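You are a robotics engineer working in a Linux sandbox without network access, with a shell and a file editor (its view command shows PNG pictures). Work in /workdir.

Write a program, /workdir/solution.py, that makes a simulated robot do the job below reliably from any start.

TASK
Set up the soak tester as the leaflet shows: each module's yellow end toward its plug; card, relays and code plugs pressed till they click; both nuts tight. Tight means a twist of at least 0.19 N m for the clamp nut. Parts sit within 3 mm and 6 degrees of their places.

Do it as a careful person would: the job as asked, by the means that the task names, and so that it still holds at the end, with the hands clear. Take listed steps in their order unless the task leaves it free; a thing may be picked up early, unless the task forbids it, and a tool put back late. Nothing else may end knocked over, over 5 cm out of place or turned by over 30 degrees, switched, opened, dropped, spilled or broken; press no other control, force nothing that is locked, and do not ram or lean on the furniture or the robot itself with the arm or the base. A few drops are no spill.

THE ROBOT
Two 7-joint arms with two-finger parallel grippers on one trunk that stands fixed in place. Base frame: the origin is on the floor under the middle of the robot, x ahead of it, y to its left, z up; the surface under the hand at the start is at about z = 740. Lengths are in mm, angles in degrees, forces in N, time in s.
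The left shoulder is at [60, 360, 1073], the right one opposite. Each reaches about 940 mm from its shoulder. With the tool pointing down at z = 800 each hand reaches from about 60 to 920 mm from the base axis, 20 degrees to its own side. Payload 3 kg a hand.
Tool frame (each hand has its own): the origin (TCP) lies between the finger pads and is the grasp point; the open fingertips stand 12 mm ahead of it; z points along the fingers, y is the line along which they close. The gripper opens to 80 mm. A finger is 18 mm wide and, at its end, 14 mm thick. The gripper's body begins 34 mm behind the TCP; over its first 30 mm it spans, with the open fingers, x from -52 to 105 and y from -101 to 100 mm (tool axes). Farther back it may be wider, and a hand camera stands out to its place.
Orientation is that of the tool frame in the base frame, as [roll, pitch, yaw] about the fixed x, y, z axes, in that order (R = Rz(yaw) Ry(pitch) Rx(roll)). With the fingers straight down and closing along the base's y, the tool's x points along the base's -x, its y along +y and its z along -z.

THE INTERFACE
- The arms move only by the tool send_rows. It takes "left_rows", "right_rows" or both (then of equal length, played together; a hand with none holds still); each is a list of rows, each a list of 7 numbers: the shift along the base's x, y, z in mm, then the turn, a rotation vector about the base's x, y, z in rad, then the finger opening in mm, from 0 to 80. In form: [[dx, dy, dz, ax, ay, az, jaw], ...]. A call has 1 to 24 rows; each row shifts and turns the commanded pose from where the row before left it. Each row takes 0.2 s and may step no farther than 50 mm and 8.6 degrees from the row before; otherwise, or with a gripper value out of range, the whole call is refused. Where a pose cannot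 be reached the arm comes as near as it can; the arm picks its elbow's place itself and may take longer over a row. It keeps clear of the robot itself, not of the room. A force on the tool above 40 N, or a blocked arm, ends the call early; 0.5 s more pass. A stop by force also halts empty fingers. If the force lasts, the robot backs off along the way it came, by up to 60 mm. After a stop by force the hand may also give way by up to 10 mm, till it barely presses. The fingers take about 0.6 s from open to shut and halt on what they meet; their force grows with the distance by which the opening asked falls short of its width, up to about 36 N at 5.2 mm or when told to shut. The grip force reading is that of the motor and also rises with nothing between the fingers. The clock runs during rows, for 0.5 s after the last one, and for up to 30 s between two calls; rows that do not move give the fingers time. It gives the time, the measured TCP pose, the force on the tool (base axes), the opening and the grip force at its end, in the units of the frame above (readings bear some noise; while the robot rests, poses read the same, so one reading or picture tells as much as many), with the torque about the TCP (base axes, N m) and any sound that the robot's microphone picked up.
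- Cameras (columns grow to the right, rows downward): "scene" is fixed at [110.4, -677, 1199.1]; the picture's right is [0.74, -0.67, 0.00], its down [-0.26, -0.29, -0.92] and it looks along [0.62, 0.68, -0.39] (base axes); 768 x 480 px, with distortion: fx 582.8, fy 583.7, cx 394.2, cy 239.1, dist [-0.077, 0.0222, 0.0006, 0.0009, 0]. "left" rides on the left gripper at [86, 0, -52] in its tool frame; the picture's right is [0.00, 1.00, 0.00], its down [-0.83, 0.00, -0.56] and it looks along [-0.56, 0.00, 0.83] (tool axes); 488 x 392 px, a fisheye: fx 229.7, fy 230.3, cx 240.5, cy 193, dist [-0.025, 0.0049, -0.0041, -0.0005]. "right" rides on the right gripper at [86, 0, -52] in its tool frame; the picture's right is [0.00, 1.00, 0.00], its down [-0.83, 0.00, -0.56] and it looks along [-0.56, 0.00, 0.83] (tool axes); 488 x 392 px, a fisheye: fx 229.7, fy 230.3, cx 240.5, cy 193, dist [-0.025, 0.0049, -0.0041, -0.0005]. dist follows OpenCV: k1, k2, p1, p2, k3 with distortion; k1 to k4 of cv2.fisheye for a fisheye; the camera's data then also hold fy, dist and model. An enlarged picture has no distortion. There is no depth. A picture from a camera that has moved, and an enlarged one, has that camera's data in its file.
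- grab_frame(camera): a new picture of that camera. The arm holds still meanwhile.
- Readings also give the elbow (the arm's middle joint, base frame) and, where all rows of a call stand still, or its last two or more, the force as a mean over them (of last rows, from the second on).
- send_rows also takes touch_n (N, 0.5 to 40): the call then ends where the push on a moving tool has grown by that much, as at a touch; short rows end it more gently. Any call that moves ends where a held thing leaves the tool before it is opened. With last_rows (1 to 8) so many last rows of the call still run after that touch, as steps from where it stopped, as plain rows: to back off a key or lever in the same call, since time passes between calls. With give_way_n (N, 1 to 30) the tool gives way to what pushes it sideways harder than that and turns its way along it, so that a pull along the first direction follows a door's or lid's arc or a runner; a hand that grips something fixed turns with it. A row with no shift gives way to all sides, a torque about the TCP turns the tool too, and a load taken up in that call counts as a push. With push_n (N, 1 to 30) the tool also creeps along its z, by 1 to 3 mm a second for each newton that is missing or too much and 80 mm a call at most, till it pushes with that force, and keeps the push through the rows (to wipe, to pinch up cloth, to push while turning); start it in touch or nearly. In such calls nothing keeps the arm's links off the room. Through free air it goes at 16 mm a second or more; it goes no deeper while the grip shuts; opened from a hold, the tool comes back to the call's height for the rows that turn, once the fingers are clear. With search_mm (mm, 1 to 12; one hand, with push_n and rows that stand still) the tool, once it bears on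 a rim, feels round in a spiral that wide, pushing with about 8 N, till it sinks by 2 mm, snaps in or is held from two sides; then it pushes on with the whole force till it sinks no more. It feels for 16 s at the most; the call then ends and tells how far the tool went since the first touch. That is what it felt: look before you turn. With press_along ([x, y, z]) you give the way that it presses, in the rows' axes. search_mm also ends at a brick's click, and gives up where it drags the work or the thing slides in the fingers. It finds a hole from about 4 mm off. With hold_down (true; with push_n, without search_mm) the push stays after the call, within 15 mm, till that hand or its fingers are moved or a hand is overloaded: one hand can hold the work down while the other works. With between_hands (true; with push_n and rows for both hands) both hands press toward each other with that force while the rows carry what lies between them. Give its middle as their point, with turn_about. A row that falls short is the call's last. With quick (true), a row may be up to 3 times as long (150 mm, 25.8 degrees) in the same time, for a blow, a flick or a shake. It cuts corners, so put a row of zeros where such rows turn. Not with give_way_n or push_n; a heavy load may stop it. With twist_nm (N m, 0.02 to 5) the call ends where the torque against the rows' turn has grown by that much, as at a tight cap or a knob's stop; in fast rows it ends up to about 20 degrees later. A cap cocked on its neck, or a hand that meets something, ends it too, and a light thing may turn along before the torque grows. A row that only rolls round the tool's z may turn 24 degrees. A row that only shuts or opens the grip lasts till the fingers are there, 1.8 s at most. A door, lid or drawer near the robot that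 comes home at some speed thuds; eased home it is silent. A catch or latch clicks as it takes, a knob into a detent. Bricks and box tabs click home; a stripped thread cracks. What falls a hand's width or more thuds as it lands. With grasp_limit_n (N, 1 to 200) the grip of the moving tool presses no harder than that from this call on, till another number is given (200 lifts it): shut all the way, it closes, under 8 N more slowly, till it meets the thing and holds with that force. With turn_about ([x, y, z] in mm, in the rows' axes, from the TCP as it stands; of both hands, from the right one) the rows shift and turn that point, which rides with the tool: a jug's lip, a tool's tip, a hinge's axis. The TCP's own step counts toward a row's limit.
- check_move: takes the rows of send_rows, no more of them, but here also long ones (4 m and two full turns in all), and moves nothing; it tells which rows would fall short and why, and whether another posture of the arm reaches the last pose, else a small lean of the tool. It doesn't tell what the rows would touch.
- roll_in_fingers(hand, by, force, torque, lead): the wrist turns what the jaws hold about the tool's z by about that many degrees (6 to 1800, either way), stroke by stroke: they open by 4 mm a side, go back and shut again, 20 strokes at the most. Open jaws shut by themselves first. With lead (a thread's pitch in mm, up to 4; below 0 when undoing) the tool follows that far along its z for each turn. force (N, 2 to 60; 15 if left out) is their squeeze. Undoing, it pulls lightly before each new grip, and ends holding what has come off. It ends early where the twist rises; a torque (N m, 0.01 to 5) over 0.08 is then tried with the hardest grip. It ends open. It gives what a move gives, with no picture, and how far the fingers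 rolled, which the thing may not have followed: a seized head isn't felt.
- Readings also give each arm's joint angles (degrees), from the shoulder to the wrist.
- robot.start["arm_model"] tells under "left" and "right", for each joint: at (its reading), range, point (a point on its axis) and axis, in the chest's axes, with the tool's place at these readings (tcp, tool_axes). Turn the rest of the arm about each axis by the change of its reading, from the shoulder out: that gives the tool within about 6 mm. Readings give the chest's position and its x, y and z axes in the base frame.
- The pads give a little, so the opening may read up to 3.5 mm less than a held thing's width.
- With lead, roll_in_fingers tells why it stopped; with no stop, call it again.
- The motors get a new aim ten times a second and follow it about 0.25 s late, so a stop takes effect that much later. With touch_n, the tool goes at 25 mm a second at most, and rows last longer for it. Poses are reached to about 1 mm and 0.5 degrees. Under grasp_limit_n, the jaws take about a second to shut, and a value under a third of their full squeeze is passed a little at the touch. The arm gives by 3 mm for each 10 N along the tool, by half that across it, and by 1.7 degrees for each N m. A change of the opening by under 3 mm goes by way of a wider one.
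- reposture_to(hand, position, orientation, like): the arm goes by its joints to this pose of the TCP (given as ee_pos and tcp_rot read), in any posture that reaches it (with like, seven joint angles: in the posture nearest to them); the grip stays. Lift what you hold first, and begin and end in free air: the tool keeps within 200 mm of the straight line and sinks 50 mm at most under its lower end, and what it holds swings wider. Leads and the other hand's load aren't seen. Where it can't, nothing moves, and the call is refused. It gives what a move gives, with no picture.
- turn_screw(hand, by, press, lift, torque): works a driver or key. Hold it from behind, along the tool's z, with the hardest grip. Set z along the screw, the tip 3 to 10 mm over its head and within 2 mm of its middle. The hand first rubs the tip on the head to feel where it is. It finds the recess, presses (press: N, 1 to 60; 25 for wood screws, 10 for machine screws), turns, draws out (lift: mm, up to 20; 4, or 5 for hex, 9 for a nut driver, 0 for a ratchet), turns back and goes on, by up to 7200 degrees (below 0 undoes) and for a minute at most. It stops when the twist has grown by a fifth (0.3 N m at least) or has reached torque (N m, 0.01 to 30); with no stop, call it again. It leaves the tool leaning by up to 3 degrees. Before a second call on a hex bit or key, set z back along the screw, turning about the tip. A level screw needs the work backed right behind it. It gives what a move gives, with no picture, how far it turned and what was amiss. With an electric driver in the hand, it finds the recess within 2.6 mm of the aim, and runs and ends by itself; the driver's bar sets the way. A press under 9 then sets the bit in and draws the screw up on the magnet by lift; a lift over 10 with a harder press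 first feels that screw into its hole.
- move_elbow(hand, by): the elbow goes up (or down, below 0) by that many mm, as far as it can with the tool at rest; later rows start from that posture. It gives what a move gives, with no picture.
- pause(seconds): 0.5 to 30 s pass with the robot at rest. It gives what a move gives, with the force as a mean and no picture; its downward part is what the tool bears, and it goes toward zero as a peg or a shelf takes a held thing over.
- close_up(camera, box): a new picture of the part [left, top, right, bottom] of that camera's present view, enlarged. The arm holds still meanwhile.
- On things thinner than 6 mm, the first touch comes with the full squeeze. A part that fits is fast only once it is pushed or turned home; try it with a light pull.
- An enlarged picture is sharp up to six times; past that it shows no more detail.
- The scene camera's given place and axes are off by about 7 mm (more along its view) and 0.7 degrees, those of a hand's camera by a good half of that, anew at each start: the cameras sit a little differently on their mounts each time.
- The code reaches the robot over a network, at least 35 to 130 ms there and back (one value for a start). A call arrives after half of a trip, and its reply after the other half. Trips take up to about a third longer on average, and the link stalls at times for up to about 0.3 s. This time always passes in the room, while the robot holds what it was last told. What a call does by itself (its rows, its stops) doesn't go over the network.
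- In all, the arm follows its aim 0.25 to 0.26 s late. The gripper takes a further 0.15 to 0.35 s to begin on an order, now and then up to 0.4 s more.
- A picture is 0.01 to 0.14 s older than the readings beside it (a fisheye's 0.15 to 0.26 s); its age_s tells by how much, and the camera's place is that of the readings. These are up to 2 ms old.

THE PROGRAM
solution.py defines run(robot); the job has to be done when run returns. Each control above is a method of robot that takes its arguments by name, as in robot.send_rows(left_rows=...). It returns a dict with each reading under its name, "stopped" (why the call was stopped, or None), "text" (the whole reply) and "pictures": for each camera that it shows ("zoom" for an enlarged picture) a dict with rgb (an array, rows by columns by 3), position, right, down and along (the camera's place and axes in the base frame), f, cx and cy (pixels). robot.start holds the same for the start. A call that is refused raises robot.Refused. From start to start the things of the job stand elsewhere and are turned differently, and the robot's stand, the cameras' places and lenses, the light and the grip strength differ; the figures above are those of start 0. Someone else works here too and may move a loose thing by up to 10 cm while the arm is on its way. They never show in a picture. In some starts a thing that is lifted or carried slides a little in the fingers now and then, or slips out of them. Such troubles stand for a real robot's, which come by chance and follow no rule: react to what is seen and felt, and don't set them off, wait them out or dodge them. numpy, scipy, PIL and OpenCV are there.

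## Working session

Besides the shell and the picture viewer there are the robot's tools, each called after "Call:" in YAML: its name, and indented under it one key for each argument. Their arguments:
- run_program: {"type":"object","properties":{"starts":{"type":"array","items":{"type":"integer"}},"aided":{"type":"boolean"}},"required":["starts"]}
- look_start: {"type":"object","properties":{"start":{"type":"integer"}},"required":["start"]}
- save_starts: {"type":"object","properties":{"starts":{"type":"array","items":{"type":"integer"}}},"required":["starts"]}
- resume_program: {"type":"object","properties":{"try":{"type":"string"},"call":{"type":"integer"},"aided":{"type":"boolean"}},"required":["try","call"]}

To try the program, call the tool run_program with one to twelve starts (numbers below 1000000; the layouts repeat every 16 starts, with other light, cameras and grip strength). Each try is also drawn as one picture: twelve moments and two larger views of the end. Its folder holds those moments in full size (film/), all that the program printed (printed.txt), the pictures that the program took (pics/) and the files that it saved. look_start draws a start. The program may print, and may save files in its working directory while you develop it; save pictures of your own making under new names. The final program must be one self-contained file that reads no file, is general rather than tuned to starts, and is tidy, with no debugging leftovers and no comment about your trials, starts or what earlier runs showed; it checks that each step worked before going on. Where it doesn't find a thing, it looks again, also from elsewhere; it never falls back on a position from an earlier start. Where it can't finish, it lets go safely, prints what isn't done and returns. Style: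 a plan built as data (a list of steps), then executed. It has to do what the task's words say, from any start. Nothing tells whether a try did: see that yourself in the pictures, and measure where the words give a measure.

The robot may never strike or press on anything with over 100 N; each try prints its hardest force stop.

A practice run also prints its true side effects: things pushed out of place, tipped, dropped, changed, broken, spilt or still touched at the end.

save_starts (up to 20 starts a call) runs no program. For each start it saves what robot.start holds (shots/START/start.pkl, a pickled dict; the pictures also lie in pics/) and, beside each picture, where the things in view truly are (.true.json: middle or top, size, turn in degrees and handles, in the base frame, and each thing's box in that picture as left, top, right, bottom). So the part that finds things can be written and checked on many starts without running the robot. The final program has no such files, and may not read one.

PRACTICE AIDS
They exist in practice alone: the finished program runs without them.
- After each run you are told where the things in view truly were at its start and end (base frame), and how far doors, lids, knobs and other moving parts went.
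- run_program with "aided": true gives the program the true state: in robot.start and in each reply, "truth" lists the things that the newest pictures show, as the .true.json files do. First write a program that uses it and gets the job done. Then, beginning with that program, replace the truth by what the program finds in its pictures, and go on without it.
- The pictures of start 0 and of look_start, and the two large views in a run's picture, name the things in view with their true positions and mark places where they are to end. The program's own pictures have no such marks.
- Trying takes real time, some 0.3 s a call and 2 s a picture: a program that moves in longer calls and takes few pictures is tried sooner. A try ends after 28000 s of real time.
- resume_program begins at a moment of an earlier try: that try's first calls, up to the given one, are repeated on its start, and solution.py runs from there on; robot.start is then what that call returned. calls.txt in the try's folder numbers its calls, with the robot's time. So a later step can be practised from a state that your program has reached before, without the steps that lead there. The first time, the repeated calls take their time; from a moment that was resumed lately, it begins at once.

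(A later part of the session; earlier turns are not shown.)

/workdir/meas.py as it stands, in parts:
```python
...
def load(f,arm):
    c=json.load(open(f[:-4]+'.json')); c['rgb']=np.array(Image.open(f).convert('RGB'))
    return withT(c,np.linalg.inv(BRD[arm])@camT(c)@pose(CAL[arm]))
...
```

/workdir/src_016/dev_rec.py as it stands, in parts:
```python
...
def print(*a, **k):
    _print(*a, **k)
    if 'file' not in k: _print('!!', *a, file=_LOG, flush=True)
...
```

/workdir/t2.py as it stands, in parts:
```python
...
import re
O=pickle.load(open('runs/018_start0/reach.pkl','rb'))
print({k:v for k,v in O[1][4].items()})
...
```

```bash
cd /workdir; cat src/b_tester.py src/c_parts.py
```

```text
# ---------------------------------------------------------------- the tester and the cameras' mounts

BENCH = -13.8
BENCH_Z = 740.0
CHANNELS = (72.0, 24.0, -24.0, -72.0)
OUTLINE = (47.6, 33.65)
CIRCUIT = rect(10, 0, 140, 204)
PINS = ((18, -11.5), (-18, 11.5))
PLUG_X, RELAY_X, SLOT_X, STUD_X, STUD_Y, STUD_TOP = -42.0, 40.0, 66.0, 8.0, 122.0, 42.0
LEAFLET_WIDTH = 420.0
CALIBRATION = ((30, 180, 0, 5), (130, 90, 0, 0), (30, 85, 0, 30), (-80, 90, 0, 15), (-30, 85, 45, 25), (10, 85, 90, 8),
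               (80, 85, 45, -5), (120, 90, 0, 25), (30, 85, -30, 14), (50, 85, -60, 0))
PLATE = block(10, 0, 148, 280, BENCH, 0)
TESTER = ([PLATE, block(SLOT_X, 0, 10.7, 74, 0, 10)]
          + [post(STUD_X, y, 8, 0, STUD_TOP) for y in (STUD_Y, -STUD_Y)]
          + [block(PLUG_X, y, 6, 8, 0, 6.7) for y in CHANNELS]
          + [block(RELAY_X, y, 6, 14, 0, 6.7) for y in CHANNELS]
          + [post(x, y + dy, 4, 0, 7.2) for y in CHANNELS for x, dy in PINS])
BARE_METAL = [block(10, y, 148, 38, BENCH, 0) for y in (121, -121)] + [block(-62, 0, 4, 280, BENCH, 0), *TESTER[2:4]]


def outline_samples():
    """Points on the four white outlines that are printed on the board, with the lines' directions."""
    points, tangents = [], []
    for y in CHANNELS:
        for t in np.linspace(-0.42, 0.42, 10):
            for s in (-0.5, 0.5):
                points += [[t * OUTLINE[0], y + s * OUTLINE[1], 0], [s * OUTLINE[0], y + t * OUTLINE[1], 0]]
                tangents += [[1, 0, 0], [0, 1, 0]]
    return np.array(points), np.array(tangents, float)


def bench_gain(view):
    """The gains of red, green and blue that make the bench mid grey."""
    rgb, seen = view.flat(shift(z=BENCH_Z), np.arange(570, 900, 5.0), np.arange(-450, 400, 5.0))
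    return 110 / np.median(rgb[seen], axis=0)


def find_tester(view):
    """The tester's rough pose in the base frame from its green board, or None."""
    xs, ys = np.arange(450, 1050, 2.0), np.arange(-500, 500, 2.0)
    rgb, _ = view.flat(shift(z=BENCH_Z - BENCH), xs, ys)
    green = (rgb[..., 1] > 1.25 * rgb[..., 0]) & (rgb[..., 1] > 1.1 * rgb[..., 2])
    green = cv2.morphologyEx(green.astype(np.uint8), cv2.MORPH_CLOSE, np.ones((5, 5), np.uint8))
    for contour in cv2.findContours(green, cv2.RETR_EXTERNAL, cv2.CHAIN_APPROX_SIMPLE)[0]:
        (col, row), (long, short), angle = cv2.minAreaRect(contour)
        if long < short:
            long, short, angle = short, long, angle + 90
        if abs(2 * long - 204) < 20 and abs(2 * short - 140) < 20:
            middle = shift(xs[0] + 2 * row, ys[0] + 2 * col, BENCH_Z - BENCH)
            return middle @ turn(z=wrap(-angle, 0, 180)) @ shift(-CIRCUIT[:, 0].mean())
    return None


def match_outlines(view):
    """The shift of the tester in its plane by which the outlines cover the lines in the view."""
    xs, ys = np.arange(-42, 42, 0.5), np.arange(-107, 107, 0.5)
    rgb, seen = view.flat(np.eye(4), xs, ys)
    lines = cv2.morphologyEx(rgb[..., 0], cv2.MORPH_TOPHAT, np.ones((5, 5), np.uint8))
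    lines = cv2.GaussianBlur(np.minimum(lines, 40) * seen, (0, 0), 1.5)
    pattern = np.zeros(lines.shape, np.float32)
    for y in CHANNELS:
        corners = (rect(0, y, *OUTLINE) - [xs[0], ys[0]])[:, ::-1] * 2
        cv2.polylines(pattern, [np.round(corners).astype(np.int32)], True, 1.0)
    match = cv2.matchTemplate(lines, pattern[30:-30, 30:-30], cv2.TM_CCOEFF)
    row, col = np.unravel_index(match.argmax(), match.shape)
    return shift((row - 30) / 2, (col - 30) / 2)


def measure_outlines(view):
    """Points of the outlines, the pixels at which the view shows them, and the lines' normals there."""
    points, tangents = outline_samples()
    tester = match_outlines(view)
    scale = view.pixels_per_mm(tester[:3, 3])
    for reach in (2.5, 1.2, 0.7):
        pixels = view.project(apply(tester, points))
        normals = (view.project(apply(tester, points + tangents)) - pixels)[:, ::-1] * [-1, 1]
        normals /= np.linalg.norm(normals, axis=1)[:, None]
        offsets = np.arange(-reach * scale - 5, reach * scale + 5, 0.25)
        red = view.profiles((1, 0, 0), pixels, normals, offsets, 1.5 * scale)
        ridge = gaussian_filter1d(red, 4, axis=1) - gaussian_filter1d(red, 10, axis=1)
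        offset, height, good = peaks(ridge[:, 16:-16], offsets[16:-16])
        good &= (height > 2.5) & view.inside(pixels, 8)
        found = pixels + normals * offset[:, None]

        def misses(v, at=tester):
            return ((view.project(apply(at @ nudge(v), points)) - found) * normals).sum(1)

        v = least_squares(lambda v: np.r_[misses(v)[good], 0.1 * v], np.zeros(6), loss='soft_l1', f_scale=0.4).x
        tester = tester @ nudge(v)
    good &= np.abs(misses(v)) < 0.7
    return points[good], found[good], normals[good]


def solve_mount(sightings):
    """The camera's offset on its mount and the tester's pose that explain all the sightings.

    Each picture's given place is allowed a small error of its own. Also tells how large those are.
    """
    def misses(v):
        correction, tester = nudge(v[:6]), nudge(v[6:12])
        rows = [((view.project(apply(tester, points), shift(*error) @ view.given @ correction) - pixels) * normals)
                .sum(1) / view.pixels_per_mm(tester[:3, 3])
                for (view, (points, pixels, normals)), error in zip(sightings, v[12:].reshape(-1, 3))]
        return np.concatenate(rows + [0.02 * v[:3], 0.2 * v[3:6], 0.5 * v[9:11], v[12:]])

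    v = least_squares(misses, np.zeros(12 + 3 * len(sightings)), loss='soft_l1', f_scale=0.3).x
    return nudge(v[:6]), nudge(v[6:12]), np.linalg.norm(v[12:].reshape(-1, 3), axis=1)


def calibrate(arm):
    """Looks at the outlines from several places and angles, to learn the camera's true place."""
    sightings = []
    for aside, distance, yaw, lean in CALIBRATION:
        for back in range(0, 150, 5):
            pose = tool_pose([-back, arm.side * (aside + back / 4), 0], -arm.side * yaw, lean) @ shift(z=-distance)
            if arm.reaches(pose, 705):
                break
        arm.move(pose, step=30, jaw=80)
        view = arm.close_up(prism(rect(0, arm.side * np.clip(aside, -24, 24), 48, 130), 0))
        found = measure_outlines(view)
        if len(found[0]) >= 40:
            sightings.append((view, found))
    while len(sightings) >= 7:
        correction, tester, errors = solve_mount(sightings)
        if errors.max() < 1.2:
            break
        del sightings[errors.argmax()]
    else:
        raise Trouble('the outlines on the board are not clear to see')
    arm.correction = correction
    arm.work_in(tester)
    log(arm.name, arm.frame[:3, 3], turn_of(arm.frame), arm.correction[:3, 3], turn_of(arm.correction), errors.round(1), len(sightings))  #DBG


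def gauge_fingers(arm):
    """Touches a bare spot of the board, to learn how far the fingertips reach past where they seem."""
    spot = tool_pose([PLUG_X, 48 * arm.side, TIP + 4])
    arm.move(shift(z=55) @ spot, jaw=0)
    arm.move(spot, step=15)
    if not arm.feel(9, 2.5, step=0.4):
        raise Trouble('the board is not where it was seen')
    arm.overhang = arm.pose[2, 3] - TIP
    arm.move(shift(z=60) @ spot, step=20)
    log('overhang', round(arm.overhang, 2))  #DBG


def find_leaflet(views):
    """A leaning wall on the line along which the leaflet stands on the bench, or None."""
    xs, ys = np.arange(110, 330, 2.0), np.arange(-450, 550, 4.0)
    points = []
    for view in views:
        bench, seen = view.flat(shift(z=BENCH), xs - 200, ys)
        grey = np.median(bench[seen])
        rgb, seen = view.flat(shift(z=BENCH), xs, ys)
        white = ((rgb.min(2) > 1.25 * grey) & seen).astype(np.uint8)
        white = cv2.morphologyEx(white, cv2.MORPH_OPEN, np.ones((4, 3), np.uint8))
        points += [(xs[column.argmax()], y) for y, column in zip(ys, white.T) if column.any()]
    if len(points) < 25:
        return None
    points, best = np.array(points), (0, None, None)
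    for yaw in np.arange(-25, 25.1, 0.5):
        local = apply(turn(z=-yaw), prism(points, 0))
        near = np.abs(local[:, :1] - np.arange(110, 330, 2.0)) < 3.5
        on_line = local[near[:, near.sum(0).argmax()]]
        best = max(best, (len(on_line), yaw, on_line), key=lambda b: b[0])
    count, yaw, on_line = best
    if count < 25:
        return None
    along = np.unique(on_line[:, 1].round())
    covered = np.abs(along[:, None] - along) < LEAFLET_WIDTH / 2
    along = along[covered[covered.sum(1).argmax()]]
    foot = turn(z=yaw) @ shift(np.median(on_line[:, 0]), (along[0] + along[-1]) / 2, BENCH) @ turn(y=15)
    return block(20, 0, 40, LEAFLET_WIDTH + 70, 0, 230).at(foot)


# ---------------------------------------------------------------- the parts and how they look

WARM, COOL, ROSY, GREEN = (1, 0, -1), (-1, 0, 1), (1, -1, 0), (-1, 1.5, -0.5)
LIGHT, DARK = (0.4, 0.2, 0.4), (-0.34, -0.33, -0.33)
UP, UNDER = (0, 0, 1), (0, 0, -1)


@dataclass
class Shape:
    """A convex piece that is stronger in a tone than its surroundings; a flat one faces one way.

    One that stands out only because it is lit from above is of no use aslant or in the hand's shadow.
    """
    corners: np.ndarray
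    tone: tuple
    colour: str = None
    facing: tuple = None
    lit: bool = False


@dataclass(eq=False)
class Kind:
    """A kind of part. It is first noticed as a patch of its colour, which its first shapes make up."""
    name: str
    size: tuple
    shapes: list
    solids: list = None
    turns: tuple = (0, 180)
    patch_shapes: int = 1

    def __post_init__(self):
        self.patch = np.vstack([shape.corners for shape in self.shapes[:self.patch_shapes]])
        self.colour = next(shape.colour for shape in self.shapes if shape.colour)
        self.box = block(0, 0, *self.size[:2], 0, self.size[2])
        self.solids = self.solids or [self.box]

    def middle(self, pose):
        return apply(pose, self.box.pose[:3, 3])

    def corners(self, pose):
        return apply(pose, self.box.corners())


def chip(side, y):
    return Shape(np.c_[np.full(4, 1.8 * side), rect(y, 22, 16.1, 14.5)], DARK, 'black', (side, 0, 0))


def hollow(outline, z=0.0):
    return Shape(prism(outline, z), DARK, facing=UP if z else UNDER)


def plug(colour, tone):
    top = [Shape(prism(rect(0, 0, 11.4, 14.6), 16.8), LIGHT, facing=UP, lit=True)] if tone == LIGHT else []
    body = [Shape(prism(rect(0, 0, 11.1, 14.5), 0.1, 16.95), tone, colour),
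            Shape(prism(rect(0, 0, 11.8, 15.2), 10.8, 15.6), tone), hollow(rect(0, 0, 6.6, 8.6))]
    return Kind(f'{colour} plug', (12, 15, 17), top + body)


SOCKET = Kind('socket', (46, 32, 11),
              [Shape(prism(rect(0, 0, 45.85, 31.85), 0.1, 10.9), WARM, 'tan')]
              + [hollow(circle(x, y, 4.8, 12), 10.9) for x, y in PINS])
MODULE = Kind('module', (25, 15, 7),
              [Shape(prism(rect(0, 0, 25.2, 14.65), 0.1, 6.5), DARK, 'black'),
               Shape(prism(rect(-9.1, 0, 4, 10), 7.1), WARM, 'yellow', UP),
               Shape(prism(rect(6.4, 0, 8.8, 10.75), 8.6), LIGHT, 'white', UP)],
              [block(0, 0, 25, 15, 0, 7), block(6.5, 0, 9, 11.5, 6, 9)], turns=(0,))
CARD = Kind('card', (7, 60, 46),
            [Shape(prism(rect(0, 0, 1.6, 60.2), 7, 35), None, 'green'),
             Shape(prism(rect(0, 0, 1.0, 60.1), 0, 34.6), GREEN),
             Shape(prism(rect(0, 0, 1.7, 55), 1, 7), None, 'gold'),
             Shape(prism(rect(0, 0, 6.65, 59.1), 45.6), LIGHT, facing=UP, lit=True),
             Shape(prism(rect(0, 0, 6.7, 59.25), 34.25, 45.7), LIGHT, 'white')]
            + [chip(side, y) for side in (-1, 1) for y in (14, -14)],
            [block(0, 0, 7, 60, 34, 46), block(0, 0, 4, 59.4, 0, 34)])
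RELAY = Kind('relay', (14, 22, 20),
             [Shape(prism(rect(0, 0, 13.75, 21.75), 0.1, 19.7), WARM, 'orange'),
              Shape(prism(rect(0, 0, 7.1, 14.1), 20), COOL, 'white', UP), hollow(rect(0, 0, 6.6, 14.6))])
PLUGS = [plug('yellow', WARM), plug('red', ROSY), plug('white', LIGHT), plug('blue', COOL)]
BAR = Kind('clamp bar', (18, 268, 34),
           [Shape(prism(circle(0, y, 24), 0, 24), DARK, 'black') for y in (STUD_Y, -STUD_Y)]
           + [Shape(prism(rect(0, 0, 18, 268), 24, 34), DARK, 'dark')]
           + [hollow(circle(0, y, 9.9, 16), 34) for y in (STUD_Y, -STUD_Y)],
           [block(0, 0, 18, 268, 24, 34)] + [post(0, y, 9, 17, 24) for y in CHANNELS]
           + [post(0, y, 24, 0, 24) for y in (STUD_Y, -STUD_Y)], patch_shapes=3)
NUT = Kind('nut', (26, 26, 15),
           [Shape(prism(circle(0, 0, 26.2), 4.7, 14.8), COOL, 'blue'), Shape(prism(circle(0, 0, 16), 0, 5), COOL, 'blue'),
            hollow(circle(0, 0, 8.7, 12), 15), hollow(circle(0, 0, 8.7, 12))],
           [post(0, 0, 26.4, 4.7, 15), post(0, 0, 16, 0, 5)], turns=tuple(range(0, 360, 15)))
KINDS = [BAR, SOCKET, MODULE, CARD, RELAY, NUT, *PLUGS]
HOLDER = block(0, 0, 36, 84, -6, 8)


# ---------------------------------------------------------------- finding and measuring parts

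ON_BENCH = (6, 6, 0.3, 0.05, 0.05, 15)


def within(pixels, corners):
    """Which pixels lie inside the convex hull of the corners."""
    ring = cv2.convexHull(corners.astype(np.float32))[:, 0]
    normals = (np.roll(ring, -1, axis=0) - ring)[:, ::-1] * [1, -1]
    return np.all(pixels @ normals.T < (ring * normals).sum(1), axis=1)


def outline_of(view, kind, shape, pose, solids):
    """Points along the visible outline of a shape, in the part's frame, and its normals in the picture."""
    corners = apply(pose, shape.corners)
    sight = view.eye - corners.mean(0)
    averted = not shape.tone or shape.facing and pose[:3, :3] @ shape.facing @ sight < 0.2 * np.linalg.norm(sight)
    if averted or shape.lit and (tilt_of(pose) > 30 or gap(view.tool, pose) < kind.size[2] + 45):
        return np.zeros((0, 3)), np.zeros((0, 2))
    pixels = view.project(corners)
    ring = cv2.convexHull(pixels.astype(np.float32), returnPoints=False).ravel()
    spacing = max(2.5, 0.9 * view.pixels_per_mm(corners.mean(0)), np.ptp(pixels, axis=0).max() / 60)
    points, tangents = [], []
    for i, j in zip(ring, np.roll(ring, -1)):
        n = int(np.ceil(np.linalg.norm(pixels[j] - pixels[i]) / spacing + 1e-6))
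        edge = shape.corners[j] - shape.corners[i]
        points.append(shape.corners[i] + np.outer((np.arange(n) + 1) / (n + 1), edge))
        tangents.append(np.tile(edge / (np.linalg.norm(edge) + 1e-9), (n, 1)))
    points, tangents = np.vstack(points), np.vstack(tangents)
    placed = apply(pose, points)
    seen = view.project(placed)
    normals = (view.project(apply(pose, points + 0.2 * tangents)) - seen)[:, ::-1] * [1, -1]
    normals /= np.linalg.norm(normals, axis=1)[:, None] + 1e-12
    clear = view.inside(seen, 6)
    if shape.tone == DARK:
        clear &= placed[:, 2] > BENCH + 2.5
    behind = np.inf if shape.tone == DARK and not shape.facing else 0.99
    for box in view.hand():
        clear &= box.entry(view.eye, placed, 0.6) >= behind
    for box in [*solids, *(own.at(pose) for own in kind.solids)]:
        clear &= box.entry(view.eye, placed, -0.5) >= 0.995
    for other in kind.shapes:
        if other is not shape and other.tone == shape.tone and not (other.facing or shape.facing):
            clear &= ~within(seen, view.project(apply(pose, other.corners)))
    return points[clear], normals[clear]


def edges_near(view, kind, pose, solids, reach):
    """The part's outline points, their normals, the nearest edges in the picture and which are clear."""
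    scale = view.pixels_per_mm(pose[:3, 3])
    span = max(reach * scale, 2.0)
    offsets = np.arange(-span - 4, span + 4.1, 0.5)
    found = []
    for shape in kind.shapes:
        points, normals = outline_of(view, kind, shape, pose, solids)
        if len(points):
            pixels = view.project(apply(pose, points))
            fall = -2 * gaussian_filter1d(view.profiles(shape.tone, pixels, normals, offsets), 2.4, axis=1, order=1)
            fall = np.sqrt(np.maximum(fall, 0)) * np.exp(-0.25 * (offsets / span) ** 2)
            offset, height, true = peaks(fall[:, 7:-7], offsets[7:-7])
            found.append((points, normals, pixels + normals * offset[:, None], true & (height > 1.3)))
    return [np.concatenate(column) for column in zip(*found)]


@dataclass
class Fit:
    """A measured pose, with the number of outline points that lie on edges there, and their share
    in all the views and in the last one."""
    pose: np.ndarray
    count: int = 0
    share: float = 0.0
    last_share: float = 0.0


def fit(views, kind, pose, spread=ON_BENCH, reaches=(4, 2, 1, 0.6), solids=(), axes=None):
    """Moves a part from the given pose until its outlines lie on the edges in the views.

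    The spread tells how far the part may have shifted along and turned about the axes, which are
    level ones through its middle unless given.
    """
    axes = shift(*kind.middle(pose)) if axes is None else axes
    spread, v = np.array(spread, float), np.zeros(6)
    solids = [box for box in solids if box.distance(axes[None, :3, 3])[0] < max(kind.size) / 2 + 60]

    def moved(change):
        return axes @ nudge(change) @ inverse(axes) @ pose

    def misses(change):
        at = moved(change)
        return np.concatenate([((view.project(apply(at, points)) - pixels) * normals).sum(1)
                               for view, points, normals, pixels, _ in found]) / scales

    for reach in reaches:
        found = [(view, edges_near(view, kind, moved(v), solids, reach)) for view in views]
        found = [(view, *edges) for view, edges in found if edges and len(edges[0]) >= 8]
        if not found:
            return Fit(pose)
        scales = np.concatenate([np.full(len(f[1]), f[0].pixels_per_mm(axes[:3, 3])) for f in found])
        clear, noise = np.concatenate([f[4] for f in found]), np.hypot(0.08, 0.3 / scales)
        miss, step = misses(v), np.zeros(6)
        slope = np.stack([(misses(v + 0.01 * e) - miss) / 0.01 for e in np.eye(6)], 1)
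        for tolerance in np.array([1.0, 0.6, 0.4, 0.25, 0.25]) * reach:
            weight = clear / (1 + ((miss + slope @ step) / np.maximum(tolerance, noise)) ** 2) ** 2
            weight *= 16 * len(found) / len(miss) / noise ** 2
            step = -np.linalg.solve(slope.T * weight @ slope + np.diag(spread ** -2),
                                    slope.T @ (weight * miss) + v / spread ** 2)
        v = v + step
    on_edge = clear & (np.abs(miss + slope @ step) < 0.3 + 0.6 / scales)
    return Fit(moved(v), int(on_edge.sum()), float(on_edge.mean()), float(on_edge[-len(found[-1][1]):].mean()))


def coloured(view, kind, pose):
    """The share of the part's patch that has the part's colour in the view."""
    hull = cv2.convexHull(np.clip(view.project(apply(pose, kind.patch)), -999, 999).astype(np.int32))
    mask = cv2.fillConvexPoly(np.zeros(view.rgb.shape[:2], np.uint8), hull, 1)
    return float((view.colour(kind.colour) & mask).sum() / max(mask.sum(), 1))


def hull_of(points):
    """The convex hull of points in a plane, and its centre."""
    hull = cv2.convexHull(np.asarray(points[:, :2], np.float32))
    m = cv2.moments(hull)
    return hull, (np.array([m['m10'], m['m01']]) / m['m00'] if m['m00'] else hull.mean((0, 1)))


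def on_bench(point):
    return -245 < point[0] < 210 and abs(point[1]) < 580


def guesses(view, kind, level):
    """Rough poses of parts of a kind that stand at this level, from the patches of its colour."""
    height = level + kind.patch[:, 2].mean()
    mask = view.colour(kind.colour) & ~view.covered(view.hand()[:-1])
    mask = cv2.morphologyEx(mask, cv2.MORPH_CLOSE, np.ones((3, 3), np.uint8))
    for contour in cv2.findContours(mask, cv2.RETR_EXTERNAL, cv2.CHAIN_APPROX_NONE)[0]:
        patch, middle = hull_of(view.on_level(contour[:, 0], height))
        _, sides, angle = cv2.minAreaRect(patch)
        if not (0.6 * max(kind.size[:2]) < max(sides) < np.linalg.norm(kind.size) + 35 and on_bench(middle)):
            continue
        best, most = None, 0.45
        for yaw in range(0, 180, 15):
            pose = shift(*middle, level) @ turn(z=angle + yaw)
            hull, centre = hull_of(view.on_level(view.project(apply(pose, kind.patch)), height))
            common = cv2.intersectConvexConvex(patch, (hull + middle - centre).astype(np.float32))[0]
            cover = common / (cv2.contourArea(patch) + cv2.contourArea(hull) - common + 1e-6)
            if cover > most:
                best, most = shift(*(middle - centre)) @ pose, cover
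        if best is not None:
            yield best


def distinct(fits, kind):
    """The fits that are of different parts, the clearest first."""
    best = []
    for f in sorted(fits, key=lambda f: -f.share ** 3 * f.count):
        if all(gap(f.pose, other.pose) > 0.8 * max(kind.size[:2]) for other in best):
            best.append(f)
    return best


def recognise(views, kind, level, solids=(), last_seen=()):
    """The parts of a kind that the views show standing at this level, the clearest first."""
    found = []
    spread = (6, 6, 0.5, 3, 3, 15) if kind is CARD else ON_BENCH
    for view in views:
        for guess in [*guesses(view, kind, level), *last_seen]:
            whole = kind is BAR or view.inside(view.project(kind.corners(guess)), 3).all()
            if not whole or any(f.share > 0.8 and gap(guess, f.pose) < 8 for f in found):
                continue
            flips = (0,) if len(kind.turns) > 1 else (0, 180)
            rough = [fit([view], kind, guess @ turn(z=flip), spread, (5, 3, 1.5), solids) for flip in flips]
            fine = fit(views, kind, max(rough, key=lambda f: f.count).pose, spread, (3, 1.5, 1), solids)
            middle = kind.middle(fine.pose)[None]
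            if (fine.share > 0.62 and coloured(view, kind, fine.pose) > (0.1 if kind is BAR else 0.25)
                    and all(box.distance(middle)[0] > 1 for box in solids)):
                found.append(fine)
    return distinct(found, kind)
```

```bash
cd /workdir; cat src/c_strays.py; cat off.py t6.py; cat lg; ls runs | tail -30
```

```text
# ---------------------------------------------------------------- parts that lie anyhow

def paint_of(kind, count=200):
    """Points all over the part, by their colour, each with its outward normal."""
    random, pieces = np.random.default_rng(0), [shape for shape in kind.shapes if shape.colour]
    hulls = [ConvexHull(np.vstack([shape.corners, shape.corners - 2.5 * np.array(shape.facing or (0, 0, 0))]))
             for shape in pieces]
    total, paint = sum(hull.area for hull in hulls), {}
    for shape, hull in zip(pieces, hulls):
        triangles = hull.points[hull.simplices]
        areas = np.linalg.norm(np.cross(*(triangles[:, 1:] - triangles[:, :1]).transpose(1, 0, 2)), axis=1)
        chosen = np.searchsorted(np.cumsum(areas), np.arange(0.5, count * hull.area / total) * 2 * total / count)
        chosen = np.minimum(chosen, len(areas) - 1)
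        points = np.einsum('nk,nkd->nd', random.dirichlet((1, 1, 1), len(chosen)), triangles[chosen])
        normals = hull.equations[chosen, :3]
        bare = normals @ shape.facing > 0.5 if shape.facing else np.ones(len(points), bool)
        for other in hulls:
            if other is not hull:
                bare &= (points @ other.equations[:, :3].T + other.equations[:, 3]).max(1) > 0
        paint[shape.colour] = np.vstack([paint.get(shape.colour, np.zeros((0, 6))), np.c_[points, normals][bare]])
    return paint


PAINT = {kind: paint_of(kind) for kind in KINDS}


def over_plate(point):
    return PLATE.distance(point[None] * [1, 1, 0])[0] < 1


def depth_in_ground(points):
    """How far each point is within the bench or the tester's plate."""
    inside = (PLATE.half - np.abs(points - PLATE.pose[:3, 3]))[..., :2].min(-1)
    return np.maximum(np.maximum(np.minimum(inside, -points[..., 2]), BENCH - points[..., 2]), 0)


def evidence(view, kind, point, known, solids):
    """For each of the part's colours a picture that speaks for or against the part showing there.

    It is near 0 where a known thing has that colour or may hide the part.
    """
    grid = np.mgrid[:view.size[1]:8, :view.size[0]:8][::-1].transpose(1, 2, 0) + 3.5
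    level = view.on_level(grid.reshape(-1, 2), point[2])
    hidden = np.min([box.entry(view.eye, level, 0.5) for box in solids + view.hand()], axis=0) < 1
    against = cv2.resize(0.7 * (hidden.reshape(grid.shape[:2]) - 1.0), view.size)
    return {colour: np.where(view.colour(colour), (1 - 0.9 * view.covered(known[colour]))
                             * (1 - 0.6 * view.covered(BARE_METAL * (colour == 'white'))), against).astype(np.float32)
            for colour in PAINT[kind]}


def paint_search(views, kind, point, known, solids):
    """Poses near a point at which the part covers as much of its colours in the views as it can."""
    random, middle = np.random.default_rng(0), kind.box.pose[:3, 3]
    pictures = [evidence(view, kind, point, known, solids) for view in views]

    def scores(turns, places, maps):
        total, axes = np.zeros(len(places)), turns.as_matrix().transpose(0, 2, 1)
        for colour, paint in PAINT[kind].items():
            points, normals = (paint[:, :3] - middle) @ axes + places[:, None], paint[:, 3:] @ axes
            total -= 0.3 * len(views) * np.maximum(depth_in_ground(points) - 0.5, 0).sum(1)
            for view, picture in zip(views, maps):
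                sight = (view.eye - point) / np.linalg.norm(view.eye - point)
                q = view.project(points.reshape(-1, 3)).astype(np.float32).reshape(len(places), -1, 2)
                total += (cv2.remap(picture[colour], q, None, cv2.INTER_LINEAR) * np.maximum(normals @ sight, 0)).sum(1)
        return total

    strides = np.maximum(np.array(kind.size) / 20, 0.8)
    twists = np.minimum(0.3 / np.maximum(np.roll(strides, 1), np.roll(strides, 2)), 0.15)
    turns = Rotation.random(1200, random_state=0)
    if kind is BAR:
        turns = Rotation.from_euler('yxz', random.normal(size=(1200, 3)) * [15, 5, 180], degrees=True)
    places = point + turns.apply(random.normal(size=(1200, 3)) * 4 * strides)
    for size, rounds, keep in ((4, 8, 500), (2.5, 12, 200), (1.5, 20, 80), (0.7, 30, 80)):
        maps = [{colour: cv2.GaussianBlur(image, (0, 0), 0.4 * size * max(view.pixels_per_mm(point), 3))
                 for colour, image in picture.items()} for view, picture in zip(views, pictures)]
        best = scores(turns, places, maps)
        for _ in range(rounds):
            jolt = random.normal(size=(2, len(best), 3)) * size * random.uniform(0, 1, (2, len(best), 1))
            tried = turns * Rotation.from_rotvec(twists * jolt[0]), places + turns.apply(strides * jolt[1])
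            score = scores(*tried, maps)
            better = (score > best)[:, None]
            turns = Rotation.from_quat(np.where(better, tried[0].as_quat(), turns.as_quat()))
            places, best = np.where(better, tried[1], places), np.maximum(score, best)
        order = np.argsort(-best)[:keep]
        turns, places, best = turns[order], places[order], best[order]
    poses = []
    for v, place, score in zip(turns.as_rotvec(), places, best):
        pose = shift(*place) @ turn(*np.degrees(v)) @ shift(*-middle)
        if score > 0.6 * best[0] > 0 and not any(alike(kind, pose, other) for other in poses):
            poses.append(pose)
    return poses[:12]


def alike(kind, a, b):
    return any(angle_between(a @ turn(z=yaw), b) < 15 for yaw in kind.turns) and gap(a, b) < 5


def mix_ups(kind, pose):
    """The other ways in which the part would fill about the same space."""
    poses = [pose]
    for v in Rotation.create_group('O').as_rotvec(degrees=True):
        other = pose @ kind.box.pose @ turn(*v) @ inverse(kind.box.pose)
        if (np.abs(np.abs(turn(*v)[:3, :3]) @ kind.size - kind.size).max() < 3.5
                and not any(alike(kind, other, p) for p in poses)):
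            poses.append(other)
    return poses


def grounded(kind, pose):
    return shift(z=BENCH - apply(pose, SKINS[kind])[:, 2].min()) @ pose


def resting(kind, point):
    """Poses in which the part lies on one of its faces, on the plate or the bench, round a point."""
    ground = shift(z=-BENCH if over_plate(point) else 0)
    poses = [turn(z=yaw) @ lie for lie in (turn(), turn(x=90), turn(y=90)) for yaw in range(0, 180, 15)]
    return [ground @ grounded(kind, shift(*(point - kind.middle(pose))) @ pose) for pose in poses]


def levelled(kind, pose):
    """The pose after the part has tipped about its middle onto the face that it would come to lie on."""
    faces = np.eye(3)[:1] if kind is CARD else np.eye(3)
    up = pose[:3, :3] @ max([*faces, *-faces], key=lambda axis: pose[2, :3] @ axis)
    slant = np.degrees(np.cross(up, UP) / np.sinc(np.arccos(min(up[2], 1)) / np.pi))
    return shift(*kind.middle(pose)) @ turn(*slant) @ shift(*-kind.middle(pose)) @ pose


def locate(views, kind, point, known, solids):
    """The pose of a part that lies anyhow near a point, or None. Its edges tell which way up it is."""
    def best_of(poses):
        fits = [fit(views, kind, pose, (3, 3, 3, 8, 8, 8), (4, 2, 1, 0.6, 0.4), solids) for pose in poses]
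        fits = [found for found in fits if depth_in_ground(apply(found.pose, SKINS[kind])).max() < 3]
        log('  locate', kind.name, *[f'{f.count}/{f.share:.2f}/{tilt_of(f.pose):.0f}' for f in sorted(fits, key=lambda f: -f.count * f.share ** 2)[:2]], end='')  #DBG
        return max(fits, key=lambda found: found.count * found.share ** 2, default=Fit(shift(*point)))

    poses = paint_search(views, kind, point, known, solids)
    found = best_of(mix_ups(kind, best_of(poses).pose))
    if poses and found.share < 0.8 and kind is not BAR:
        found = best_of([found.pose, *mix_ups(kind, best_of(resting(kind, kind.middle(poses[0]))).pose)])
    if found.share < 0.55:
        return None
    pose = min((found.pose @ turn(z=yaw) for yaw in (range(90) if kind is NUT else [0])), key=lambda p: abs(p[2, 1]))
    flat = fit(views, kind, levelled(kind, pose), (3, 3, 3, 0.01, 0.01, 8), (2, 1, 0.6, 0.4), solids)
    lies_flat = kind is not CARD and angle_between(pose, levelled(kind, pose)) < 9 and flat.count > 0.88 * found.count
    return flat.pose if lies_flat else pose


def odd_patches(views, kind, known):
    """Points where the views show a patch of a part's main colours that no known thing accounts for.

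    Each comes with a measure of how unlike the part it is; a white one on bare metal may be a gleam.
    """
    area = np.prod(sorted(kind.size)[1:]) * (0.3 if kind is CARD else 0.8)
    for view, colour in product(views, ('green', 'white') if kind is CARD else [kind.colour]):
        scale = view.pixels_per_mm(view.on_level(view.size / 2, 0)[0])
        explained = cv2.dilate(view.covered(known[colour] + view.hand()[:-1]), np.ones((int(2 * scale) * 2 + 1,) * 2))
        mask = cv2.morphologyEx(view.colour(colour) & ~explained, cv2.MORPH_OPEN, np.ones((int(scale) * 2 + 1,) * 2))
        count, labels, stats, middles = cv2.connectedComponentsWithStats(mask)
        on_metal = np.bincount(labels.ravel(), view.covered(BARE_METAL).ravel(), count) * (colour == 'white')
        for pixels, gleaming, middle in zip(stats[1:, 4], on_metal[1:], middles[1:]):
            point = view.on_level(middle, 9)[0]
            if not over_plate(point):
                point = view.on_level(middle, BENCH + 8)[0]
            unlike = abs(np.log(pixels / view.pixels_per_mm(point) ** 2 / area))
            if on_bench(point) and unlike < 2.3:
                yield point, unlike + 2 * gleaming / pixels + 2 * (point[0] < -215)
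# offline helpers
import pickle, glob, json, time
log=print
for _f in ('a_base','b_tester','c_parts','c_strays','d_plan'): exec(open(f'/workdir/src/{_f}.py').read())
np.set_printoptions(precision=2, suppress=True, linewidth=170)
class FakeArm:
    def __init__(s,corr,frame,gain=np.ones(3),w=80): s.correction,s.frame,s.gain,s.w=corr,frame,gain,w
    def reading(s,what): return s.w
def surveys():
    for d in sorted(glob.glob('runs/009_*')+glob.glob('runs/010_*')):
        S=pickle.load(open(d+'/survey.pkl','rb')); n=int(d.split('start')[1]); out={}
        for arm in ('left','right'):
            pics,corr,tester=S[arm]
            g=bench_gain(View(pics[3],FakeArm(corr,np.eye(4))))
            out[arm]=([View(p,FakeArm(corr,tester,g)) for p in pics],tester)
        yield n,out,json.load(open(f'shots/{n}/pics/000_scene.true.json'))['things']
def draw(view,items,solids=()):
    im=np.clip(view.rgb,0,255).astype(np.uint8).copy()
    for kind,pose in items:
        for sh in kind.shapes:
            p,n=outline_of(view,kind,sh,pose,solids)
            if len(p):
                for q in view.project(apply(pose,p)): cv2.circle(im,tuple(int(round(a)) for a in q),0,(255,0,255),-1)
    return im[::-1,::-1]
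def save(ims,name,cols=4,scale=1.0):
    h=max(i.shape[0] for i in ims); w=max(i.shape[1] for i in ims)
    W=np.zeros((h*((len(ims)+cols-1)//cols),w*min(cols,len(ims)),3),np.uint8)
    for k,i in enumerate(ims): W[k//cols*h:k//cols*h+i.shape[0],k%cols*w:k%cols*w+i.shape[1]]=i
    if scale!=1: W=cv2.resize(W,None,fx=scale,fy=scale,interpolation=cv2.INTER_AREA)
    cv2.imwrite(name,W[...,::-1])
from PIL import Image
CAL0={'right':np.array([-0.13,-2.17,1.51,-0.11,0.05,-0.47]),'left':np.array([0.74,2.38,6.02,-0.07,-0.21,-0.08])}
BRD0={'right':nudge(np.array([779.67,-50.77,754.11,0,0,0.1])),'left':nudge(np.array([780.18,-50.61,753.39,0,0,-0.05]))}
def load4(k,arm):
    f=f'runs/004_start0/pics/{k:03d}_zoom'; c=json.load(open(f+'.json')); c['rgb']=np.array(Image.open(f+'.png').convert('RGB'))
    return View(c,FakeArm(nudge(CAL0[arm]),BRD0[arm],np.ones(3)*1.05))
def records(d):
    out=[]
    with open(sorted(glob.glob(f'runs/{d}*'))[0]+'/rec.pkl','rb') as f:
        while True:
            try: out.append(pickle.load(f))
            except EOFError: return out
def pic(R,i):
    p=list(R[i][2]['pictures'].values())[0]
    return {**p,'rgb':cv2.imdecode(p['rgb'],1)}
KN={k.name:k for k in KINDS}; KN['bar']=BAR
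def dumps(d,R=None):
    R=R or records(d); out=[]
    with open(sorted(glob.glob(f'runs/{d}*'))[0]+'/dump.pkl','rb') as f:
        while True:
            try: tag,name,vs,pose=pickle.load(f)
            except EOFError: return out
            views=[]
            for call,cam,tool,op,gain in vs:
                v=View(pic(R,call),FakeArm(np.eye(4),np.eye(4),gain,op)); v.camera,v.tool=cam,tool; v.call=call; v.arm=R[call][1]['camera']; views.append(v)
            out.append((tag,KN[name],views,pose))
def cell_of(d,call=None):
    import zlib,types
    g=globals()
    if 'Cell' not in g or True:
        g.setdefault('CALLS',[0]); g['dump']=lambda *a:None
        exec(open('/workdir/src/e_cell.py').read(),g)
    f=open(sorted(glob.glob(f'runs/{d}*'))[0]+'/states.pkl','rb'); S={}
    while True:
        try: c,z=pickle.load(f); S[c]=z
        except EOFError: break
    st=pickle.loads(zlib.decompress(S[call or min(S)]))
    real=Arm.__init__; Arm.__init__=lambda s,r,n:None; cell=Cell(None); Arm.__init__=real
    for a,dd in zip(cell.arms,st['arms']): vars(a).update(dd)
    cell.parts=[Part(KN[n],dd['pose'],dd['seated']) for n,dd in st['parts']]; cell.lost_near={}
    cell.holder=[Box(*b) for b in st['holder']]; cell.leaflet=[Box(*b) for b in st['leaflet']]; cell.busy=cell.arms[st['busy']]
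    return cell
def strays():
    out=[]
    for n,k,vs,info in pickle.load(open('/tmp/strays.pkl','rb')):
        views=[]
        for data,cam,tool,op,gain in vs:
            v=View(data,FakeArm(np.eye(4),np.eye(4),gain,op)); v.camera,v.tool=cam,tool; views.append(v)
        out.append((n,KN[k],views,info))
    return out
def im8(v,size=None):
    im=np.clip(v.rgb,0,255).astype(np.uint8)[::-1,::-1]
    return im if size is None else cv2.resize(im,(size,size),interpolation=cv2.INTER_AREA)
def pick(d,want,names=None):
    R=records(d); out=[]
    with open(sorted(glob.glob(f'runs/{d}*'))[0]+'/dump.pkl','rb') as f:
        while True:
            try: tag,name,vs,pose=pickle.load(f)
            except EOFError: return out
            if tag not in want or names and name not in names: continue
            views=[]
            for call,cam,tool,op,gain in vs:
                v=View(pic(R,call),FakeArm(np.eye(4),np.eye(4),gain,op)); v.camera,v.tool=cam,tool; v.call=call; v.arm=R[call][1]['camera']; views.append(v)
            out.append((tag,KN[name],views,pose))
def tile(v,items=(),solids=(),size=300): return cv2.resize(draw(v,items,solids),(size,size),interpolation=cv2.INTER_AREA)
from off import *
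import off,sys
RUNS={n%16:d for d,n in [(f'020_start{n}',n) for n in range(38,50)]+[(f'019_start{n}',n) for n in range(34,38)]}
for L in [int(a) for a in sys.argv[1:]] or range(16):
    cell=cell_of(RUNS[L]); t=time.time(); out=[]; total=0
    if hasattr(cell,'hard_to_get'):
        for part in cell.hard_to_get():
            leg=cell.to_front(part); out.append(f'EARLY {part.kind.name} {part.pose[:2,3].round()} '+(f'{leg.cost:.0f}->{leg.goal[:2,3]}' if leg else 'NONE'))
            if leg: part.pose=leg.goal; total+=1
    for step in off.PLAN:
        if step.action!='install': continue
        for n in range(4):
            try: leg=cell.choose(step)
            except Trouble as e: out.append(f'FAIL {step.name}'); break
            total+=1
            if leg.cost>11 or tilt_of(leg.goal)>1: out.append(f'{step.name}:{leg.cost:.0f}{"" if leg.final else "v"}')
            leg.part.pose=leg.goal
            if leg.final: leg.part.seated=True; break
    print(L,total,'carries',round(time.time()-t),'s',*out,flush=True)
#!/bin/bash
for d in /workdir/runs/$1*; do echo "== $d"; sed 's/  */ /g' $d/log.txt | grep -v '^ seen [12]' | cut -c1-${W:-200}; done
016_start29
016_start30
016_start31
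017_start0
017_start10
017_start12
017_start2
017_start3
017_start4
017_start6
017_start8
018_start0
019_start32
019_start33
019_start34
019_start35
019_start36
019_start37
020_start38
020_start39
020_start40
020_start41
020_start42
020_start43
020_start44
020_start45
020_start46
020_start47
020_start48
020_start49
```

```bash
cd /workdir; cat src/dev_reach.py; grep -rl check_move runs/*/calls.txt | head -3; for n in 40 49 43; do echo "== $n"; grep -n -E '^!!|TROUBLE|REPOST|^[a-z].* call ' runs/020_start$n/log.txt | sed 's/  */ /g' | cut -c1-230 | tail -14; done
```

```text
def run(robot):
    robot = Rec(robot)
    arm = Arm(robot, 'right')
    park = tool_pose([480, -470, 1020])
    arm.move(park)
    log('park', arm.reading('joint angles'))
    out = []
    for x, y in ((600, -50), (650, -150), (620, -300), (650, 50)):
        for yaw in (-90, -45, 0, 45, 90, 135, 180):
            for lean in (-55, -30, 30):
                goal = tool_pose([x, y, 755], yaw, lean)
                poses = arm.between(arm.aim, shift(z=100) @ goal, np.arange(1, 9) / 8) + [goal]
                rows = [np.r_[(b - a)[:3, 3], np.radians(turn_of(b @ inverse(a))), 40] for a, b in zip([arm.aim, *poses], poses)]
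                r = robot.check_move(right_rows=np.round(rows, 5).tolist())
                out.append((x, y, yaw, lean, r))
    _pk.dump(out, open('reach.pkl', 'wb'))
    arm.move(tool_pose([650, -50, 830], 135, 30)); log(arm.reading('joint angles'))
    arm.move(park); log(arm.reading('joint angles'))
    arm.command('reposture_to', hand='right', position=[480, -470, 1020], orientation=[180, 0, 180], like=[0, -20, 0, 140, 0, 60, 0])
    log(arm.reply['text'])
runs/018_start0/calls.txt
== 40
199:!! relay 2: the left arm was stopped: out of reach
200:TROUBLE call 704 [-229.99 4.4 96.63] snap [ 121. 99. -78. 123. 135. 49. -209.]
201: REPOSTURE left [ 81. 65. -109. 138. 60. 84. -59.]
205:relay 2 call 735 left via [-130.87 -38.5 ] [0. 0.17 0.98] 14.3 [-121.69 -45.58] -121 grip 14.0 [ 0. 7.71 19.19] [-31. -31. -86.]
206: REPOSTURE right [ 124. 21. -139. 144. 16. 53. -27.]
207:!! relay 2: the left arm was stopped: out of reach
208:TROUBLE call 739 [-232.83 -0.05 95.75] snap [ 121. 99. -78. 122. 134. 48. -209.]
209: REPOSTURE left [ 82. 65. -109. 138. 59. 83. -59.]
213:relay 2 call 778 left via [-130.87 -38.5 ] [0. 0.17 0.98] 14.2 [-121.86 -45.81] -121 grip 14.0 [ 0. 7.71 19.19] [-31. -31. -86.]
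214: REPOSTURE right [ 123. 21. -139. 144. 17. 54. -28.]
216:!! relay 2: the left arm was stopped: out of reach
217:TROUBLE call 784 [-205.97 -16.42 79.78] snap [ 63. 45. -23. 122. 2. -33. -160.]
218:!! NOT DONE relay 2: given up
219: REPOSTURE left [-142. 26. 128. 143. -24. 56. 4.]
== 49
388: REPOSTURE left [ 96. 39. -115. 142. 39. 64. -44.]
391:blue plug call 1449 left via [-134.11 -32.89] [ 0.97 0. -0.26] 59.8 [-75.76 -67.8 ] -2 grip 15.0 [ 8.41 0. -2.48] [163. 0. 76.]
399:blue plug call 1477 right via [-131.1 -38.09] [-0.26 0. 0.97] 26.5 [-135.78 -29.61] -59 grip 15.0 [-12.04 0. 19.27] [ 103. -0. -147.]
405:!! blue plug: the right arm was stopped: out of reach
406:TROUBLE call 1492 [-135.57 -37.76 19.41] snap [ 164. -98. -99. 96. -136. 121. -48.]
407:!! blue plug: the right arm was stopped: out of reach
408:TROUBLE call 1494 [-135.58 -37.56 19.41] snap [ 164. -98. -99. 96. -136. 121. -48.]
409:!! blue plug: the right arm was stopped: out of reach
410:TROUBLE call 1496 [-135.78 -37.36 19.21] snap [ 164. -98. -100. 95. -136. 122. -47.]
411:!! blue plug: the right arm was stopped: out of reach
412:TROUBLE call 1498 [-135.68 -37.46 19.31] snap [ 164. -98. -100. 95. -136. 122. -47.]
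413:!! NOT DONE blue plug: given up
414:!! the right arm was stopped: out of reach
415: REPOSTURE right [ 75. -81. -70. 137. -69. 97. 35.]
== 43
361: REPOSTURE right [ 125. 21. -140. 144. 17. 54. -28.]
373:!! right nut: no nut is within reach
374:TROUBLE call 1280 [-33.82 65.08 164.58] [ 15. 52. 18. 64. -16. 66. -92.]
376:!! right nut: no nut is within reach
377:TROUBLE call 1300 [ -98.74 -330.31 225.8 ] [ -2. 18. 0. 108. 0. 54. -2.]
379:!! right nut: no nut is within reach
380:TROUBLE call 1328 [-69.27 440.92 199.95] [ 1. 25. -4. 102. 2. 53. -4.]
382:!! right nut: no nut is within reach
383:TROUBLE call 1348 [-140.98 -389.31 259.15] [-11. 10. 3. 115. -1. 55. -7.]
385:!! right nut: no nut is within reach
386:TROUBLE call 1368 [-100.17 329.68 225.74] [ 5. 18. 2. 108. -1. 54. 8.]
388:!! right nut: no nut is within reach
389:TROUBLE call 1396 [ -70.6 -441.48 199.72] [-18. 27. 8. 99. -4. 54. -9.]
390:!! NOT DONE right nut: given up
```

```bash
cd /workdir; python - <<'E'
import pickle,collections
from off import *
o=pickle.load(open('runs/018_start0/reach.pkl','rb'))
print(o[0][4].keys())
seen=set()
import re
for x,y,yaw,lean,r in o:
    k=re.sub(r'[-\d.]+','#',r['text'])[:200]
    if k not in seen and len(seen)<6: seen.add(k); print(x,y,yaw,lean,{a:str(b)[:420] for a,b in r.items() if a!='pictures'})
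s=pickle.load(open('shots/0/start.pkl','rb'))
print(s['arm_model'])
E
```

```text
dict_keys(['stopped', 'text', 'every row is in reach', 'pictures'])
600 -50 -90 -55 {'stopped': 'None', 'text': 'every row is in reach', 'every row is in reach': ''}
600 -50 0 -55 {'stopped': 'None', 'text': 'right hand would fall short: row 9 (row 9: the arm is stretched; short by 50.0 mm and 0.0 degrees; no clear posture reaches the last pose from here; it does with the tool turned by [17.0, 0.0, -25.0] degrees about the base axes)', 'right hand would fall short': 'row 9 (row 9: the arm is stretched; short by 50.0 mm and 0.0 degrees; no clear posture reaches the last pose from here; it does with the tool turned by [17.0, 0.0, -25.0] degrees about the base axes)'}
600 -50 45 -55 {'stopped': 'None', 'text': 'right hand would fall short: row 8, 9 (row 8: the arm is stretched; short by 14.0 mm and 2.0 degrees; no clear posture reaches the last pose from here; it does with the tool turned by [21.0, -21.0, 0.0] degrees about the base axes)', 'right hand would fall short': 'row 8, 9 (row 8: the arm is stretched; short by 14.0 mm and 2.0 degrees; no clear posture reaches the last pose from here; it does with the tool turned by [21.0, -21.0, 0.0] degrees about the base axes)'}
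620 -300 180 -55 {'stopped': 'None', 'text': 'right hand would fall short: row 9 (row 9: joint 5 at its end (1 is at the shoulder); short by 14.0 mm and 1.0 degrees; no clear posture reaches the last pose from here; it does with the tool turned by [9.0, 0.0, 12.0] degrees about the base axes)', 'right hand would fall short': 'row 9 (row 9: joint 5 at its end (1 is at the shoulder); short by 14.0 mm and 1.0 degrees; no clear posture reaches the last pose from here; it does with the tool turned by [9.0, 0.0, 12.0] degrees about the base axes)'}
650 50 -90 30 {'stopped': 'None', 'text': 'right hand would fall short: row 8 (row 8: the arm would meet the other arm; short by 53.0 mm and 9.0 degrees; another posture of the arm reaches the last pose)', 'right hand would fall short': 'row 8 (row 8: the arm would meet the other arm; short by 53.0 mm and 9.0 degrees; another posture of the arm reaches the last pose)'}
650 50 -45 30 {'stopped': 'None', 'text': 'right hand would fall short: row 8, 9 (row 8: the arm would meet the other arm; short by 46.0 mm and 4.0 degrees; another posture of the arm reaches the last pose)', 'right hand would fall short': 'row 8, 9 (row 8: the arm would meet the other arm; short by 46.0 mm and 4.0 degrees; another posture of the arm reaches the last pose)'}
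{'left': {'at': [14.29, -6.28, 4.69, 121.5, 0.56, 64.76, 18.69], 'range': [[-164.0, 164.0], [-99.0, 99.0], [-164.0, 164.0], [6.0, 174.0], [-164.0, 164.0], [-33.0, 179.0], [-209.0, 119.0]], 'point': [[60.0, 360.0, 0.0], [60.0, 360.0, 0.0], [26.5, 368.5, 314.1], [104.0, 341.8, 323.1], [466.1, 218.4, 234.0], [466.1, 218.4, 234.0], [549.4, 190.1, 127.0]], 'axis': [[0.0, 0.0, -1.0], [0.2469, 0.969, 0.0], [0.1061, -0.027, -0.994], [0.3247, 0.9458, 0.0089], [-0.8568, 0.2902, 0.4263], [0.3208, 0.9472, 0.0], [-0.0001, 0.0, 1.0]], 'slides': [False, False, False, False, False, False, False], 'tcp': [549.4, 190.1, 27.0], 'tool_axes': [[-1.0, 0.0003, -0.0001], [0.0003, 1.0, 0.0], [0.0001, 0.0, -1.0]]}, 'right': {'at': [1.77, -0.3, 1.34, 121.05, 0.01, 59.24, 3.12], 'range': [[-164.0, 164.0], [-99.0, 99.0], [-164.0, 164.0], [6.0, 174.0], [-164.0, 164.0], [-33.0, 179.0], [-209.0, 119.0]], 'point': [[60.0, -360.0, 0.0], [60.0, -360.0, 0.0], [58.4, -360.1, 316.0], [140.7, -355.6, 316.4], [512.4, -335.4, 191.0], [512.4, -335.4, 191.0], [600.2, -330.6, 84.0]], 'axis': [[0.0, 0.0, 1.0], [-0.0309, 0.9995, 0.0], [-0.0052, -0.0002, 1.0], [-0.0542, 0.9985, -0.0001], [0.8581, 0.0465, -0.5114], [-0.0542, 0.9985, 0.0], [0.0, 0.0, -1.0]], 'slides': [False, False, False, False, False, False, False], 'tcp': [600.2, -330.6, -16.0], 'tool_axes': [[-1.0, 0.0002, 0.0], [0.0002, 1.0, 0.0], [0.0, 0.0, -1.0]]}}
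```

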